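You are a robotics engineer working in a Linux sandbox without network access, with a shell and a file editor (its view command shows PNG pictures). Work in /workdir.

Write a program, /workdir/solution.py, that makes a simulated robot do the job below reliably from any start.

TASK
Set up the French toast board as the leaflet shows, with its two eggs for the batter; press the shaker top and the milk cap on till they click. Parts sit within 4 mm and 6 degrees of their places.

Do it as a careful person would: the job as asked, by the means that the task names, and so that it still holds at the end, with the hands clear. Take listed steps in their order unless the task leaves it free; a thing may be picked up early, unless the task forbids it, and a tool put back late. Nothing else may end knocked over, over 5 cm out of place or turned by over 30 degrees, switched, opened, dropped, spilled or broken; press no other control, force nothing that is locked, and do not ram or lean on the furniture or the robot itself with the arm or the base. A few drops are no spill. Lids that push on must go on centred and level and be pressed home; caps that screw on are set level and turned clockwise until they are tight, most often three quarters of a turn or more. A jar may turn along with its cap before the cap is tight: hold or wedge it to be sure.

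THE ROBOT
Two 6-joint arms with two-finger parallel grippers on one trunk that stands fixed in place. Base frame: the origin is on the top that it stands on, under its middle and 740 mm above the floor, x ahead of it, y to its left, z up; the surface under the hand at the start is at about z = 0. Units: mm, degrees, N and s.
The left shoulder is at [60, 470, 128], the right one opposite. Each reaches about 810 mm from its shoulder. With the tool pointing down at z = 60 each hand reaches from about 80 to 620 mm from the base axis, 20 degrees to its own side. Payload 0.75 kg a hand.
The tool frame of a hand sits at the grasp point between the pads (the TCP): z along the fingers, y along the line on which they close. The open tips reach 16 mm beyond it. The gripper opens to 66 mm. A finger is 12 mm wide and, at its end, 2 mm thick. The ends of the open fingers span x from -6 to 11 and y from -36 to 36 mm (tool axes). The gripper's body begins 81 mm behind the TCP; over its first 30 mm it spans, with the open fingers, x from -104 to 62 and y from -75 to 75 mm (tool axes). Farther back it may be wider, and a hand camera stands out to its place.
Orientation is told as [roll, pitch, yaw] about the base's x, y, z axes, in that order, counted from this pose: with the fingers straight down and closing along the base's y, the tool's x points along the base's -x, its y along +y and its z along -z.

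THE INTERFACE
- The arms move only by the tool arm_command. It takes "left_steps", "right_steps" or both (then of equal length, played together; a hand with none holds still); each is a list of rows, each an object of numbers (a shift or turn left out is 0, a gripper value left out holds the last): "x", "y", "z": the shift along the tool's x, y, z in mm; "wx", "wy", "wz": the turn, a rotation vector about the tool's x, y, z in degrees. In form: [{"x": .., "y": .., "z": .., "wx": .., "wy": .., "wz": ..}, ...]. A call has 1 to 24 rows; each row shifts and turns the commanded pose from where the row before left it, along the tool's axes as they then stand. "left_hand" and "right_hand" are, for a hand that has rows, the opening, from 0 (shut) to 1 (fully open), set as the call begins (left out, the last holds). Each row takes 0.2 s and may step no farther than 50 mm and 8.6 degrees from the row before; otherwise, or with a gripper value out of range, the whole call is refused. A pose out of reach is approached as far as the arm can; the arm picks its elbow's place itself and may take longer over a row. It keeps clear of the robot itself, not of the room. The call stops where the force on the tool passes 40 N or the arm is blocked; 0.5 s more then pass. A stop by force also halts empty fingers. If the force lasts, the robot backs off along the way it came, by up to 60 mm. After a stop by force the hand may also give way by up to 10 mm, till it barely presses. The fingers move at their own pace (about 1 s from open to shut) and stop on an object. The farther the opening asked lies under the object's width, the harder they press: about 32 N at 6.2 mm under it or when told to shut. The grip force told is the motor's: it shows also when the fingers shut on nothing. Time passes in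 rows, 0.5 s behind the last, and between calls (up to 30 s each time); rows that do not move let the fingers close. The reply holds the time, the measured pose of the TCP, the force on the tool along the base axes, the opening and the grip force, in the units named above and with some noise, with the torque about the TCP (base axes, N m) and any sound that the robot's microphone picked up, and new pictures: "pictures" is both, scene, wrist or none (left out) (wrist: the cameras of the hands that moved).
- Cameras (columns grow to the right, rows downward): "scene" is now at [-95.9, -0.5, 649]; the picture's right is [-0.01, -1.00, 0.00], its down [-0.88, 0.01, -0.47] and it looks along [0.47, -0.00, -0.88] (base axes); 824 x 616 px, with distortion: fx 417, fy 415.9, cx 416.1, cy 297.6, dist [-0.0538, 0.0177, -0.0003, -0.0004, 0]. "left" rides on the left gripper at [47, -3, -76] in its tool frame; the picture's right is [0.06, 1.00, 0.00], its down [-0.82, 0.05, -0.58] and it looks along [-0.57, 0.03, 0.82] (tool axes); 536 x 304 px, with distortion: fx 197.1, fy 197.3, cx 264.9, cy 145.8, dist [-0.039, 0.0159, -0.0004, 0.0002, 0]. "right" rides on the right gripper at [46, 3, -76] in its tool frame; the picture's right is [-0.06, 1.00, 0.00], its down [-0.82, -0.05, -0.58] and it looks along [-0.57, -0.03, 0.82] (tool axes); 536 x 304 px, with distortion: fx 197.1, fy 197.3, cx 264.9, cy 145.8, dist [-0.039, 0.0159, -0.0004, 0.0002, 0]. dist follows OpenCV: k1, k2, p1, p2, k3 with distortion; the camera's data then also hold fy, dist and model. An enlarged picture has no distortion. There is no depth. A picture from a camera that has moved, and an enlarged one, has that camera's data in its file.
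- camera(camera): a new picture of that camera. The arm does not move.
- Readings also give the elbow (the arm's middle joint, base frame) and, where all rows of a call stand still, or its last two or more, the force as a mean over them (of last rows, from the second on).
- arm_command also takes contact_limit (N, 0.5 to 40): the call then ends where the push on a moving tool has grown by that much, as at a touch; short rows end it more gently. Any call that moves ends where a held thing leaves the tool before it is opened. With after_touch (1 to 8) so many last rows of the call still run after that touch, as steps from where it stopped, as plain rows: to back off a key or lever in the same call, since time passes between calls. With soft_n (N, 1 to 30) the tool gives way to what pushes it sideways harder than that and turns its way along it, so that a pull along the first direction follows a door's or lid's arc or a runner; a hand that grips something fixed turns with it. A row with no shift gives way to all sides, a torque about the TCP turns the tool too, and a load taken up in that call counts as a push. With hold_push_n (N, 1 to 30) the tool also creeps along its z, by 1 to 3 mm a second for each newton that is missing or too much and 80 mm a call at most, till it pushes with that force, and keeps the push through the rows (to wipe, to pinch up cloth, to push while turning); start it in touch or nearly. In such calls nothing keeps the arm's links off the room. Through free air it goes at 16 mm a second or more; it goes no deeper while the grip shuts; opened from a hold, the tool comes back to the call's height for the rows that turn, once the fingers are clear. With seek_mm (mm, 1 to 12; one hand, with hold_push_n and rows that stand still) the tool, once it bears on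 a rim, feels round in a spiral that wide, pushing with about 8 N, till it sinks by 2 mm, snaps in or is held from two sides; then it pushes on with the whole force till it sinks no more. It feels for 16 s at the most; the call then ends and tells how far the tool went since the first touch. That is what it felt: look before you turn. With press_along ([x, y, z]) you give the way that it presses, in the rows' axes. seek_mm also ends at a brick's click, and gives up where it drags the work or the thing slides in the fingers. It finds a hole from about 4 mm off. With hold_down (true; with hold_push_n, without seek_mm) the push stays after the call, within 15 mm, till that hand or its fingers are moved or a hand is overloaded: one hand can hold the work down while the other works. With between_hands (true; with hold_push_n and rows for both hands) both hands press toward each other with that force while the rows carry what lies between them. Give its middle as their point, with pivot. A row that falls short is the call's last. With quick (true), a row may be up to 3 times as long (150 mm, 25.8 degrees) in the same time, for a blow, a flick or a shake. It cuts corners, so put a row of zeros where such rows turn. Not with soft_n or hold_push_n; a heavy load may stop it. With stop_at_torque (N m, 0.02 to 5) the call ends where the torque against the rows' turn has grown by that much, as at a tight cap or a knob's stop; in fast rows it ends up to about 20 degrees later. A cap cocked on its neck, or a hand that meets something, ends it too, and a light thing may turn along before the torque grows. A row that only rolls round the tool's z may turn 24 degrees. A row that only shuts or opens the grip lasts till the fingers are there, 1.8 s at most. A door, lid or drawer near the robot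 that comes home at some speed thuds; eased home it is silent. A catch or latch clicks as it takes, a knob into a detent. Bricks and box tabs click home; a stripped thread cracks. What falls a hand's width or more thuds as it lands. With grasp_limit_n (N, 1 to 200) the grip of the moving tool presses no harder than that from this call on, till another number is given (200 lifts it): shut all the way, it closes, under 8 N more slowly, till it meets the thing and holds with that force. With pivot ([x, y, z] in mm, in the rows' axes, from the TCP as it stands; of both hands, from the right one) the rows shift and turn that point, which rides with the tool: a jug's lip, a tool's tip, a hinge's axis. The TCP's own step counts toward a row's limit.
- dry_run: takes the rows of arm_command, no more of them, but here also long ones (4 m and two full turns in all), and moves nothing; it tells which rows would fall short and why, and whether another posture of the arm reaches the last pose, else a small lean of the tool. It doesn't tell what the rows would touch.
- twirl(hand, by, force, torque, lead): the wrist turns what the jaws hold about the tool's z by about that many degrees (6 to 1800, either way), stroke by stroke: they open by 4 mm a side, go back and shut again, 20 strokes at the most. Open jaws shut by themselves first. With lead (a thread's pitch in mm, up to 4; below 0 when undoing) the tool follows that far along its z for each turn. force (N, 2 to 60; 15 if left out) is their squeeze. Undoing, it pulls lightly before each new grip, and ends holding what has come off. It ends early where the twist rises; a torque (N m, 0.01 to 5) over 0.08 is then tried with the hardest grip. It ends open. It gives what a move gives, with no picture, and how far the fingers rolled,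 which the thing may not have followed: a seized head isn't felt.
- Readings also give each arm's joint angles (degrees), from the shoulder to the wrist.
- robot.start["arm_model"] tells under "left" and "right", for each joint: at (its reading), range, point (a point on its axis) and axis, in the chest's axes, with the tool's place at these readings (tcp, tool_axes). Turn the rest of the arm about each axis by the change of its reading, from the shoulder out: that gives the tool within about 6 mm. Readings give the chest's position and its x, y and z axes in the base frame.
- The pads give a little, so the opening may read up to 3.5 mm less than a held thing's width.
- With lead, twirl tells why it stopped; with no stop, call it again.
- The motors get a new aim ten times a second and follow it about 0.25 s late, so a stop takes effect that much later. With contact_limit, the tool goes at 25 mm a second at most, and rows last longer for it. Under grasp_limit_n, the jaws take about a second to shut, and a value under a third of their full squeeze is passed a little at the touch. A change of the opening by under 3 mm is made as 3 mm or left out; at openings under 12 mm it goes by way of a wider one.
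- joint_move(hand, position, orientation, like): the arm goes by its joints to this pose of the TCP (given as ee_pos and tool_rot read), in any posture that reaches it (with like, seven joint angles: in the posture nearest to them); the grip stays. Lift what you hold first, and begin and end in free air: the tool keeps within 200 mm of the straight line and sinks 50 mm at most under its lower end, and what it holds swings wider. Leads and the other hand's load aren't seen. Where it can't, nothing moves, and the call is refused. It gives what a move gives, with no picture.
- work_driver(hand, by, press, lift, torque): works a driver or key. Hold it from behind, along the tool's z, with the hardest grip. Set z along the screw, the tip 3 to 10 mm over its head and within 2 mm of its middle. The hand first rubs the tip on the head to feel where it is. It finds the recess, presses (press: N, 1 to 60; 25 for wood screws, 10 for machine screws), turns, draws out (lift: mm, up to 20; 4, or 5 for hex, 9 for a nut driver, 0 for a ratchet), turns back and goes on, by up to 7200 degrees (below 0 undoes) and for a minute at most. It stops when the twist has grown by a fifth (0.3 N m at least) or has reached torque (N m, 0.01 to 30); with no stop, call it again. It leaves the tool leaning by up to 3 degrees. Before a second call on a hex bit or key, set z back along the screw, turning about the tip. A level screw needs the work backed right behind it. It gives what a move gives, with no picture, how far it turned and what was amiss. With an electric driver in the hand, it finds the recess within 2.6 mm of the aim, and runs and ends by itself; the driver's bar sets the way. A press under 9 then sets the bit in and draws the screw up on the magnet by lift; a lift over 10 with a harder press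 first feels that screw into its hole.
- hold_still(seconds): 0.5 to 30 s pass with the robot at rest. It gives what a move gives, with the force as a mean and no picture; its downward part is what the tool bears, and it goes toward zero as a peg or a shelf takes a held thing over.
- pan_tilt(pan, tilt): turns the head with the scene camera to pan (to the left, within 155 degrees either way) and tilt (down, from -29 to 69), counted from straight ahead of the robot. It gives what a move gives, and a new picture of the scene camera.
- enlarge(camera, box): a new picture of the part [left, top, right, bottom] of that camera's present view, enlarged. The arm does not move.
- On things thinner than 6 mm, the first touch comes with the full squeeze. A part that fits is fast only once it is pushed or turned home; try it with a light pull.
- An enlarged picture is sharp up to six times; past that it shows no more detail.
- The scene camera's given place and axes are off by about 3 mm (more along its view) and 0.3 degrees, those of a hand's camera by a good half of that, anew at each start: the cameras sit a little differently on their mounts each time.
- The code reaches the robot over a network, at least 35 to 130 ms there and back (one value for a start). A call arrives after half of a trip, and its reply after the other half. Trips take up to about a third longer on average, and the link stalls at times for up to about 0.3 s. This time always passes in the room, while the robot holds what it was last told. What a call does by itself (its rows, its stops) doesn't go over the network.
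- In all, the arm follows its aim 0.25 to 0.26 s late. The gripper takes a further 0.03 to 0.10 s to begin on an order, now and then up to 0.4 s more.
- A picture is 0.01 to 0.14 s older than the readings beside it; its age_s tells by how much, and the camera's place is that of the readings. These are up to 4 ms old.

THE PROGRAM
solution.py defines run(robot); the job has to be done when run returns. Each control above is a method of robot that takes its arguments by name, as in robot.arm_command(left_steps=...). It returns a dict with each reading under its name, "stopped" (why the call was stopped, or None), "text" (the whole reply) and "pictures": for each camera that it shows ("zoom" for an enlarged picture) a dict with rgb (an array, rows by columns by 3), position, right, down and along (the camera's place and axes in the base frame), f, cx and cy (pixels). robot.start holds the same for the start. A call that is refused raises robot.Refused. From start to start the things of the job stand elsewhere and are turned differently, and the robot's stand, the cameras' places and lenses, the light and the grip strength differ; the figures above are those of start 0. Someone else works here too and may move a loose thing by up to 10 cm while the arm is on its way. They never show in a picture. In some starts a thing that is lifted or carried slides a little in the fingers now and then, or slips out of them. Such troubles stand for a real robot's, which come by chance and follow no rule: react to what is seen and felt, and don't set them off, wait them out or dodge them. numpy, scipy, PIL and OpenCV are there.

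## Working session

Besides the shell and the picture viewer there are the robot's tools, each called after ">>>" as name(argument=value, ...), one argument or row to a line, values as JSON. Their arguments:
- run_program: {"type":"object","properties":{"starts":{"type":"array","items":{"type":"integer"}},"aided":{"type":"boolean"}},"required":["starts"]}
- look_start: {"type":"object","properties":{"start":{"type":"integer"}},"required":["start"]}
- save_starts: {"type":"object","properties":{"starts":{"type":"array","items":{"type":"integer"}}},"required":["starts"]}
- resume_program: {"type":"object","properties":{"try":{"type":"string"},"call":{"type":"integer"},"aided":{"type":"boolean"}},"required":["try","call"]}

Start 0 reads:
time: 0.0
left_ee_pos: [335.0, 110.8, 241.6]
left_tool_rot: [1.0, 0.8, -0.2]
left_wrist_force: [-0.1, 0.0, -0.1]
left_wrist_torque: [-0.01, -0.01, 0.01]
left_finger_gap: 66.0
left_grasp_force: 0.2
left_joint angles: [52.6, 20.7, 0.0, 59.0, 0.0, 101.6, 52.3]
left_elbow: [158.1, 341.9, 388.1]
right_ee_pos: [365.7, -200.5, 218.7]
right_tool_rot: [-0.8, 0.9, 0.4]
right_wrist_force: [0.4, -0.6, 1.1]
right_wrist_torque: [-0.01, 0.04, 0.02]
right_finger_gap: 66.0
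right_grasp_force: 0.1
right_joint angles: [41.4, 10.2, 0.0, 78.8, 0.0, 92.3, 40.9]
right_elbow: [144.0, -396.0, 412.9]
chest position: [0.1, -0.0, 127.8]
chest axes: [[1.0, 0.0004, 0.0], [-0.0004, 1.0, 0.0], [0.0, 0.0, 1.0]]
head pan, tilt: [-0.4, 62.2]
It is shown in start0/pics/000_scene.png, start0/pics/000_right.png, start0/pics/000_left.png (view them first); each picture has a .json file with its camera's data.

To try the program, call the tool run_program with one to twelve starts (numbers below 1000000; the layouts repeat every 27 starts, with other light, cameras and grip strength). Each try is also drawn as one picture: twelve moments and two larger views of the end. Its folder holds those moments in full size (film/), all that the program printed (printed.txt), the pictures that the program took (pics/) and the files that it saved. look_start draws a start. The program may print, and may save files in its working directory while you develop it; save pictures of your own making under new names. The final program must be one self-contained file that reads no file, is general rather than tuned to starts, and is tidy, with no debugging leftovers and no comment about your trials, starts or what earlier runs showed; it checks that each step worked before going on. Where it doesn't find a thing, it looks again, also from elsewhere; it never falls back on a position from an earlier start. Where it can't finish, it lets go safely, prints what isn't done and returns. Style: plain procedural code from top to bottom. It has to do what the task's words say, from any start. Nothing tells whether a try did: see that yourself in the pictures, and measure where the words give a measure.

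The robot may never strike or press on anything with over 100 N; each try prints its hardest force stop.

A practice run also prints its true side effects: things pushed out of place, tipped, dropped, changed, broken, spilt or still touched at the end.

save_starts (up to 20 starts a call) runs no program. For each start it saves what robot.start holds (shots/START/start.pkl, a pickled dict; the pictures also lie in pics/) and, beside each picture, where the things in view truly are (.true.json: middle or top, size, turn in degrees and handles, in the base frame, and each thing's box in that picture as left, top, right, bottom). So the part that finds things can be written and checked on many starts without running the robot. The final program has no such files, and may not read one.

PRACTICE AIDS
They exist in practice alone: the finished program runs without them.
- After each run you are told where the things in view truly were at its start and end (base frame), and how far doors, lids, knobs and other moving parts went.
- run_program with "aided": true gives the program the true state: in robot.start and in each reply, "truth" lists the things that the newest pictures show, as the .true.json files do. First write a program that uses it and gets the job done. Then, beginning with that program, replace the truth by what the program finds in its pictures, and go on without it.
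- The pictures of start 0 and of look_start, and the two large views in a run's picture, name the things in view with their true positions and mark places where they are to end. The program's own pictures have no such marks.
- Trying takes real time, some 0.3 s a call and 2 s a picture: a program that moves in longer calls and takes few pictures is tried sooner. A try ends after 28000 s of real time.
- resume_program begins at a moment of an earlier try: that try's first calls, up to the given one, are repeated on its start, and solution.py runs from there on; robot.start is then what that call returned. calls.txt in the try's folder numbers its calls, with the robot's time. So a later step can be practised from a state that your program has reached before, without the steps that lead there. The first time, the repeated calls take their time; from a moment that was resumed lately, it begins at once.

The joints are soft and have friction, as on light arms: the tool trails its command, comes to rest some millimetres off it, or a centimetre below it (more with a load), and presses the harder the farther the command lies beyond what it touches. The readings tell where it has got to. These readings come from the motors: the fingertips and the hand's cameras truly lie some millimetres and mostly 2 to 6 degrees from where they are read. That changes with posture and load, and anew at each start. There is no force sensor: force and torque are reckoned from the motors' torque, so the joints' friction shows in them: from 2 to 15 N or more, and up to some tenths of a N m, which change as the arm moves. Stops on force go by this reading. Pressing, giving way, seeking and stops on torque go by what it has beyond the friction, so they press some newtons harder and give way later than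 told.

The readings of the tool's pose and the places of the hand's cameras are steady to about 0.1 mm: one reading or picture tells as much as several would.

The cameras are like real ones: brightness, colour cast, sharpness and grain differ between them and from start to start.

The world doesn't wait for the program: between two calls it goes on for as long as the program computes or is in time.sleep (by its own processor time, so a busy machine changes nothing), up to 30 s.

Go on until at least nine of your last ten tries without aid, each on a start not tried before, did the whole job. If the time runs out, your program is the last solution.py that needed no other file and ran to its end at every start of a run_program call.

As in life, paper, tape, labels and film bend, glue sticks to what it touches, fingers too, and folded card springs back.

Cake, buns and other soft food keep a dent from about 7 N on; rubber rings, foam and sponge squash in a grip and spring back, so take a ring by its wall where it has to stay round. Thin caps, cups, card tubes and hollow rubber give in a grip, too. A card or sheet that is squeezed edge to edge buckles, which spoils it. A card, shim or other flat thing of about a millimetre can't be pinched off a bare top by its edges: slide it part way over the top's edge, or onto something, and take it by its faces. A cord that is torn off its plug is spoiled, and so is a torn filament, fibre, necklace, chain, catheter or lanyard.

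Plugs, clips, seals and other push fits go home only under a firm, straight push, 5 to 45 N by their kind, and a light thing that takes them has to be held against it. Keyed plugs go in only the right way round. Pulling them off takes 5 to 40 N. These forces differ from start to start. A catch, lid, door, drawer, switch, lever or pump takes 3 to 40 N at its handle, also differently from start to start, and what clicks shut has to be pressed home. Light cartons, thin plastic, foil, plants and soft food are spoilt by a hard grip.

```bash
cd /workdir; ls -laR . | head -50; nproc; free -g; python3 -V
```

```text
.:
total 16
drwxr-xr-x  4 agent agent 4096 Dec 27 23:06 .
drwxr-xr-x 22 root  root  4096 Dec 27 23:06 ..
drwxr-xr-x  2 agent agent 4096 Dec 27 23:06 pics
drwxr-xr-x  3 agent agent 4096 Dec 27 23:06 start0

./pics:
total 8
drwxr-xr-x 2 agent agent 4096 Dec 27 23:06 .
drwxr-xr-x 4 agent agent 4096 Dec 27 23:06 ..

./start0:
total 12
drwxr-xr-x 3 agent agent 4096 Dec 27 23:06 .
drwxr-xr-x 4 agent agent 4096 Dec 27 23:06 ..
drwxr-xr-x 2 agent agent 4096 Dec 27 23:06 pics

./start0/pics:
total 1200
drwxr-xr-x 2 agent agent   4096 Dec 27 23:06 .
drwxr-xr-x 3 agent agent   4096 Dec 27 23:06 ..
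-rw-r--r-- 1 agent agent    272 Jan  1  1970 000_left.json
-rw-r--r-- 1 agent agent 272695 Jan  1  1970 000_left.png
-rw-r--r-- 1 agent agent    276 Jan  1  1970 000_right.json
-rw-r--r-- 1 agent agent 247206 Jan  1  1970 000_right.png
-rw-r--r-- 1 agent agent    271 Jan  1  1970 000_scene.json
-rw-r--r-- 1 agent agent 682420 Jan  1  1970 000_scene.png
2
               total        used        free      shared  buff/cache   available
Mem:               3           0           3           0           0           3
Swap:              0           0           0
Python 3.13.15
```

View /workdir/start0/pics/000_scene.png

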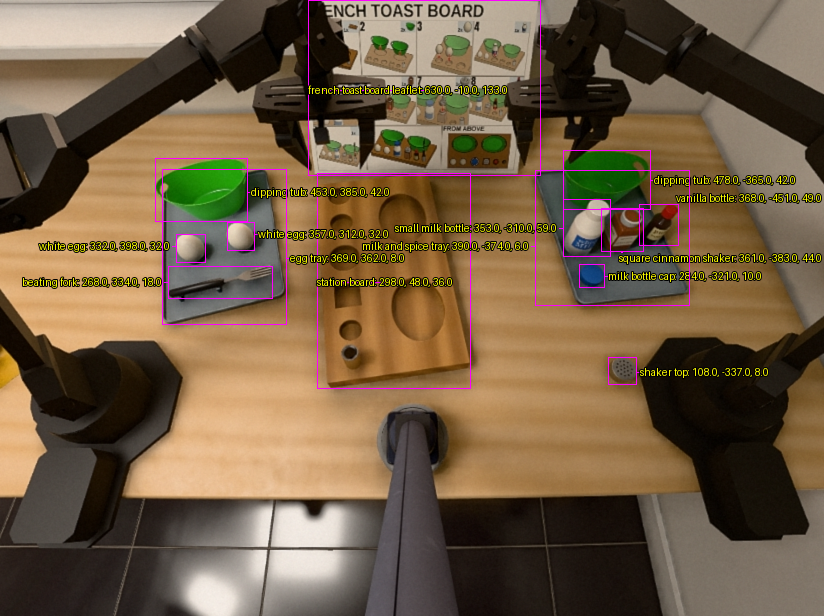

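View /workdir/start0/pics/000_right.png

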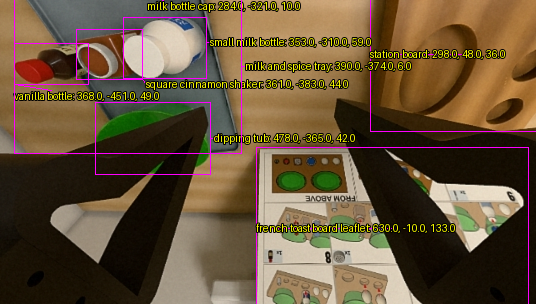

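View /workdir/start0/pics/000_left.png

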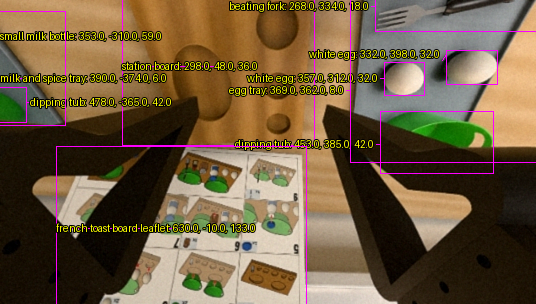

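>>> save_starts(
  starts=[0,1,2,3,4,5,6,7,8,9,10,11,12,13,14,15,16,17,18,19],
)

```text
shots/0: start.pkl, pics/000_scene.true.json, pics/000_right.true.json, pics/000_left.true.json
shots/1: start.pkl, pics/000_scene.true.json, pics/000_right.true.json, pics/000_left.true.json
shots/2: start.pkl, pics/000_scene.true.json, pics/000_right.true.json, pics/000_left.true.json
shots/3: start.pkl, pics/000_scene.true.json, pics/000_right.true.json, pics/000_left.true.json
shots/4: start.pkl, pics/000_scene.true.json, pics/000_right.true.json, pics/000_left.true.json
shots/5: start.pkl, pics/000_scene.true.json, pics/000_right.true.json, pics/000_left.true.json
shots/6: start.pkl, pics/000_scene.true.json, pics/000_right.true.json, pics/000_left.true.json
shots/7: start.pkl, pics/000_scene.true.json, pics/000_right.true.json, pics/000_left.true.json
shots/8: start.pkl, pics/000_scene.true.json, pics/000_right.true.json, pics/000_left.true.json
shots/9: start.pkl, pics/000_scene.true.json, pics/000_right.true.json, pics/000_left.true.json
shots/10: start.pkl, pics/000_scene.true.json, pics/000_right.true.json, pics/000_left.true.json
shots/11: start.pkl, pics/000_scene.true.json, pics/000_right.true.json, pics/000_left.true.json
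shots/12: start.pkl, pics/000_scene.true.json, pics/000_right.true.json, pics/000_left.true.json
shots/13: start.pkl, pics/000_scene.true.json, pics/000_right.true.json, pics/000_left.true.json
shots/14: start.pkl, pics/000_scene.true.json, pics/000_right.true.json, pics/000_left.true.json
shots/15: start.pkl, pics/000_scene.true.json, pics/000_right.true.json, pics/000_left.true.json
shots/16: start.pkl, pics/000_scene.true.json, pics/000_right.true.json, pics/000_left.true.json
shots/17: start.pkl, pics/000_scene.true.json, pics/000_right.true.json, pics/000_left.true.json
shots/18: start.pkl, pics/000_scene.true.json, pics/000_right.true.json, pics/000_left.true.json
shots/19: start.pkl, pics/000_scene.true.json, pics/000_right.true.json, pics/000_left.true.json
```

```bash
cd /workdir; cat start0/pics/*.json; ls -R shots | head -40; ls pics | head
```

```text
{"position": [289.2, 106.8, 318.6], "right": [-0.0554, 0.9983, 0.0183], "down": [0.824, 0.0354, 0.5654], "along": [0.5639, 0.0464, -0.8246], "f": 197.1, "cx": 264.9, "cy": 145.8, "fy": 197.3, "dist": [-0.039, 0.0159, -0.0004, 0.0002, 0], "model": "radial", "age_s": 0.047}{"position": [320.5, -195.9, 295.3], "right": [0.0527, 0.9985, -0.0144], "down": [0.8252, -0.0354, 0.5638], "along": [0.5624, -0.0416, -0.8258], "f": 197.1, "cx": 264.9, "cy": 145.8, "fy": 197.3, "dist": [-0.039, 0.0159, -0.0004, 0.0002, 0], "model": "radial", "age_s": 0.028}{"position": [-95.9, -0.5, 649.0], "right": [-0.007, -1.0, 0.0], "down": [-0.8849, 0.0062, -0.4658], "along": [0.4658, -0.0033, -0.8849], "f": 417.0, "cx": 416.1, "cy": 297.6, "fy": 415.9, "dist": [-0.0538, 0.0177, -0.0003, -0.0004, 0], "model": "radial", "age_s": 0.039}shots:
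0
1
10
11
12
13
14
15
16
17
18
19
2
3
4
5
6
7
8
9

shots/0:
pics
start.pkl

shots/0/pics:
000_left.json
000_left.png
000_left.true.json
000_right.json
000_right.png
000_right.true.json
000_scene.json
000_scene.png
000_scene.true.json

shots/1:
pics
start.pkl
```

>>> save_starts(
  starts=[20,21,22,23,24,25,26,27,28,29,30,31,32,33,34,35,36,37,38,39],
)

```text
shots/20: start.pkl, pics/000_scene.true.json, pics/000_right.true.json, pics/000_left.true.json
shots/21: start.pkl, pics/000_scene.true.json, pics/000_right.true.json, pics/000_left.true.json
shots/22: start.pkl, pics/000_scene.true.json, pics/000_right.true.json, pics/000_left.true.json
shots/23: start.pkl, pics/000_scene.true.json, pics/000_right.true.json, pics/000_left.true.json
shots/24: start.pkl, pics/000_scene.true.json, pics/000_right.true.json, pics/000_left.true.json
shots/25: start.pkl, pics/000_scene.true.json, pics/000_right.true.json, pics/000_left.true.json
shots/26: start.pkl, pics/000_scene.true.json, pics/000_right.true.json, pics/000_left.true.json
shots/27: start.pkl, pics/000_scene.true.json, pics/000_right.true.json, pics/000_left.true.json
shots/28: start.pkl, pics/000_scene.true.json, pics/000_right.true.json, pics/000_left.true.json
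shots/29: start.pkl, pics/000_scene.true.json, pics/000_right.true.json, pics/000_left.true.json
shots/30: start.pkl, pics/000_scene.true.json, pics/000_right.true.json, pics/000_left.true.json
shots/31: start.pkl, pics/000_scene.true.json, pics/000_right.true.json, pics/000_left.true.json
shots/32: start.pkl, pics/000_scene.true.json, pics/000_right.true.json, pics/000_left.true.json
shots/33: start.pkl, pics/000_scene.true.json, pics/000_right.true.json, pics/000_left.true.json
shots/34: start.pkl, pics/000_scene.true.json, pics/000_right.true.json, pics/000_left.true.json
shots/35: start.pkl, pics/000_scene.true.json, pics/000_right.true.json, pics/000_left.true.json
shots/36: start.pkl, pics/000_scene.true.json, pics/000_right.true.json, pics/000_left.true.json
shots/37: start.pkl, pics/000_scene.true.json, pics/000_right.true.json, pics/000_left.true.json
shots/38: start.pkl, pics/000_scene.true.json, pics/000_right.true.json, pics/000_left.true.json
shots/39: start.pkl, pics/000_scene.true.json, pics/000_right.true.json, pics/000_left.true.json
```

```bash
cd /workdir; cat shots/0/pics/000_scene.true.json; echo; python3 -c "
import pickle,numpy as np
d=pickle.load(open('shots/0/start.pkl','rb'))
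for k,v in d.items():
    if k=='pictures':
        for c,p in v.items():
            print(c,{a:(b if a!='rgb' else b.shape) for a,b in p.items()})
    else: print(k,':',v)
"; pip list 2>/dev/null
```

```text
{"time_s": 0.0, "things": [{"name": "station board", "centre": [298.0, 48.0, 36.0], "size": [400.0, 220.0, 72.0], "yaw": -172.0, "tilt": 0, "foot_top_z": [0.0, 72.0], "box": [317, 173, 470, 388]}, {"name": "dipping tub", "centre": [453.0, 385.0, 42.0], "size": [163.0, 109.0, 77.0], "yaw": -74.0, "tilt": 0, "foot_top_z": [4.0, 81.0], "box": [155, 158, 247, 221]}, {"name": "dipping tub", "centre": [478.0, -365.0, 42.0], "size": [163.0, 109.0, 77.0], "yaw": -84.0, "tilt": 0, "foot_top_z": [4.0, 81.0], "box": [563, 150, 650, 209]}, {"name": "white egg", "centre": [332.0, 398.0, 32.0], "size": [43.0, 43.0, 56.0], "yaw": -74.0, "tilt": 0, "foot_top_z": [4.0, 60.0], "box": [176, 234, 205, 262]}, {"name": "white egg", "centre": [357.0, 312.0, 32.0], "size": [43.0, 43.0, 56.0], "yaw": -74.0, "tilt": 0, "foot_top_z": [4.0, 60.0], "box": [227, 222, 254, 250]}, {"name": "small milk bottle", "centre": [353.0, -310.0, 59.0], "size": [52.0, 52.0, 110.0], "yaw": -84.0, "tilt": 0, "foot_top_z": [4.0, 114.0], "box": [563, 199, 610, 256]}, {"name": "square cinnamon shaker", "centre": [361.0, -383.0, 44.0], "size": [42.0, 42.0, 79.0], "yaw": -84.0, "tilt": 0, "foot_top_z": [4.0, 83.0], "box": [601, 208, 643, 251]}, {"name": "vanilla bottle", "centre": [368.0, -451.0, 49.0], "size": [34.0, 34.0, 89.0], "yaw": -84.0, "tilt": 0, "foot_top_z": [4.0, 93.0], "box": [639, 204, 678, 245]}, {"name": "beating fork", "centre": [268.0, 334.0, 18.0], "size": [15.0, 23.0, 176.0], "yaw": -164.0, "tilt": 90, "foot_top_z": [9.0, 28.0], "box": [168, 266, 272, 298]}, {"name": "milk bottle cap", "centre":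 [284.0, -321.0, 10.0], "size": [42.0, 42.0, 12.0], "yaw": 138.0, "tilt": 0, "foot_top_z": [4.0, 17.0], "box": [579, 264, 604, 287]}, {"name": "shaker top", "centre": [108.0, -337.0, 8.0], "size": [40.0, 40.0, 16.0], "yaw": -129.0, "tilt": 0, "foot_top_z": [0.0, 17.0], "box": [608, 357, 636, 384]}, {"name": "milk and spice tray", "centre": [390.0, -374.0, 6.0], "size": [210.0, 310.0, 12.0], "yaw": -84.0, "tilt": 0, "foot_top_z": [0.0, 12.0], "box": [535, 170, 689, 305]}, {"name": "french toast board leaflet", "centre": [630.0, -10.0, 133.0], "size": [420.0, 193.0, 265.0], "yaw": -90.0, "tilt": 0, "foot_top_z": [0.0, 265.0], "box": [308, 0, 540, 175]}, {"name": "egg tray", "centre": [369.0, 362.0, 8.0], "size": [210.0, 310.0, 16.0], "yaw": -74.0, "tilt": 0, "foot_top_z": [0.0, 16.0], "box": [162, 169, 286, 324]}]}
stopped : None
text : time: 0.0
left_ee_pos: [335.0, 110.8, 241.6]
left_tool_rot: [1.0, 0.8, -0.2]
left_wrist_force: [-0.1, 0.0, -0.1]
left_wrist_torque: [-0.01, -0.01, 0.01]
left_finger_gap: 66.0
left_grasp_force: 0.2
left_joint angles: [52.6, 20.7, 0.0, 59.0, 0.0, 101.6, 52.3]
left_elbow: [158.1, 341.9, 388.1]
right_ee_pos: [365.7, -200.5, 218.7]
right_tool_rot: [-0.8, 0.9, 0.4]
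right_wrist_force: [0.4, -0.6, 1.1]
right_wrist_torque: [-0.01, 0.04, 0.02]
right_finger_gap: 66.0
right_grasp_force: 0.1
right_joint angles: [41.4, 10.2, 0.0, 78.8, 0.0, 92.3, 40.9]
right_elbow: [144.0, -396.0, 412.9]
chest position: [0.1, -0.0, 127.8]
chest axes: [[1.0, 0.0004, 0.0], [-0.0004, 1.0, 0.0], [0.0, 0.0, 1.0]]
head pan, tilt: [-0.4, 62.2]
time : 0.0
left_ee_pos : [335.0, 110.8, 241.6]
left_tool_rot : [1.0, 0.8, -0.2]
left_wrist_force : [-0.1, 0.0, -0.1]
left_wrist_torque : [-0.01, -0.01, 0.01]
left_finger_gap : 66.0
left_grasp_force : 0.2
left_joint angles : [52.6, 20.7, 0.0, 59.0, 0.0, 101.6, 52.3]
left_elbow : [158.1, 341.9, 388.1]
right_ee_pos : [365.7, -200.5, 218.7]
right_tool_rot : [-0.8, 0.9, 0.4]
right_wrist_force : [0.4, -0.6, 1.1]
right_wrist_torque : [-0.01, 0.04, 0.02]
right_finger_gap : 66.0
right_grasp_force : 0.1
right_joint angles : [41.4, 10.2, 0.0, 78.8, 0.0, 92.3, 40.9]
right_elbow : [144.0, -396.0, 412.9]
chest position : [0.1, -0.0, 127.8]
chest axes : [[1.0, 0.0004, 0.0], [-0.0004, 1.0, 0.0], [0.0, 0.0, 1.0]]
head pan, tilt : [-0.4, 62.2]
scene {'position': array([-9.59e+01, -5.00e-01,  6.49e+02]), 'right': array([-0.007, -1.   ,  0.   ]), 'down': array([-0.8849,  0.0062, -0.4658]), 'along': array([ 0.4658, -0.0033, -0.8849]), 'f': 417.0, 'cx': 416.1, 'cy': 297.6, 'fy': 415.9, 'dist': array([-0.0538,  0.0177, -0.0003, -0.0004,  0.    ]), 'model': 'radial', 'age_s': 0.039, 'rgb': (616, 824, 3)}
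right {'position': array([ 320.5, -195.9,  295.3]), 'right': array([ 0.0527,  0.9985, -0.0144]), 'down': array([ 0.8252, -0.0354,  0.5638]), 'along': array([ 0.5624, -0.0416, -0.8258]), 'f': 197.1, 'cx': 264.9, 'cy': 145.8, 'fy': 197.3, 'dist': array([-0.039 ,  0.0159, -0.0004,  0.0002,  0.    ]), 'model': 'radial', 'age_s': 0.028, 'rgb': (304, 536, 3)}
left {'position': array([289.2, 106.8, 318.6]), 'right': array([-0.0554,  0.9983,  0.0183]), 'down': array([0.824 , 0.0354, 0.5654]), 'along': array([ 0.5639,  0.0464, -0.8246]), 'f': 197.1, 'cx': 264.9, 'cy': 145.8, 'fy': 197.3, 'dist': array([-0.039 ,  0.0159, -0.0004,  0.0002,  0.    ]), 'model': 'radial', 'age_s': 0.047, 'rgb': (304, 536, 3)}
arm_model : {'left': {'at': [52.55, 20.71, 0.0, 58.97, 0.01, 101.61, 52.27], 'range': [[-175.0, 175.0], [-104.0, 70.0], [0.0, 0.0], [2.0, 178.0], [-175.0, 175.0], [-105.0, 126.0], [-175.0, 175.0]], 'point': [[60.0, 470.0, -48.0], [60.0, 470.0, 0.0], [60.0, 470.0, 0.0], [158.4, 341.6, 259.6], [278.0, 185.3, 295.4], [337.8, 107.2, 313.3], [336.4, 109.1, 208.6]], 'axis': [[0.0, 0.0, -1.0], [0.7939, 0.6081, 0.0], [0.0, 0.0, 0.0], [0.7939, 0.6081, 0.0], [-0.5982, 0.781, -0.1792], [0.7939, 0.608, -0.0002], [0.0139, -0.0178, 0.9997]], 'slides': [False, False, False, False, False, False, False], 'tcp': [335.1, 110.8, 113.6], 'tool_axes': [[-0.9999, 0.0041, 0.0131], [0.0043, 0.9998, 0.0177], [-0.0131, 0.0178, -0.9998]]}, 'right': {'at': [41.39, 10.17, 0.0, 78.76, 0.02, 92.27, 40.95], 'range': [[-175.0, 175.0], [-104.0, 70.0], [0.0, 0.0], [2.0, 178.0], [-175.0, 175.0], [-105.0, 126.0], [-175.0, 175.0]], 'point': [[60.0, -470.0, -48.0], [60.0, -470.0, 0.0], [60.0, -470.0, 0.0], [143.7, -396.2, 284.8], [293.7, -264.0, 288.5], [368.7, -197.9, 290.4], [367.1, -199.3, 185.7]], 'axis': [[0.0, 0.0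, 1.0], [-0.6612, 0.7502, 0.0], [0.0, 0.0, 0.0], [-0.6612, 0.7502, 0.0], [0.7501, 0.6611, 0.0187], [-0.6612, 0.7502, 0.0004], [-0.016, -0.0135, -0.9998]], 'slides': [False, False, False, False, False, False, False], 'tcp': [365.6, -200.6, 90.7], 'tool_axes': [[-0.9999, -0.0068, 0.0152], [-0.007, 0.9999, -0.0134], [-0.0152, -0.0135, -0.9998]]}}
```

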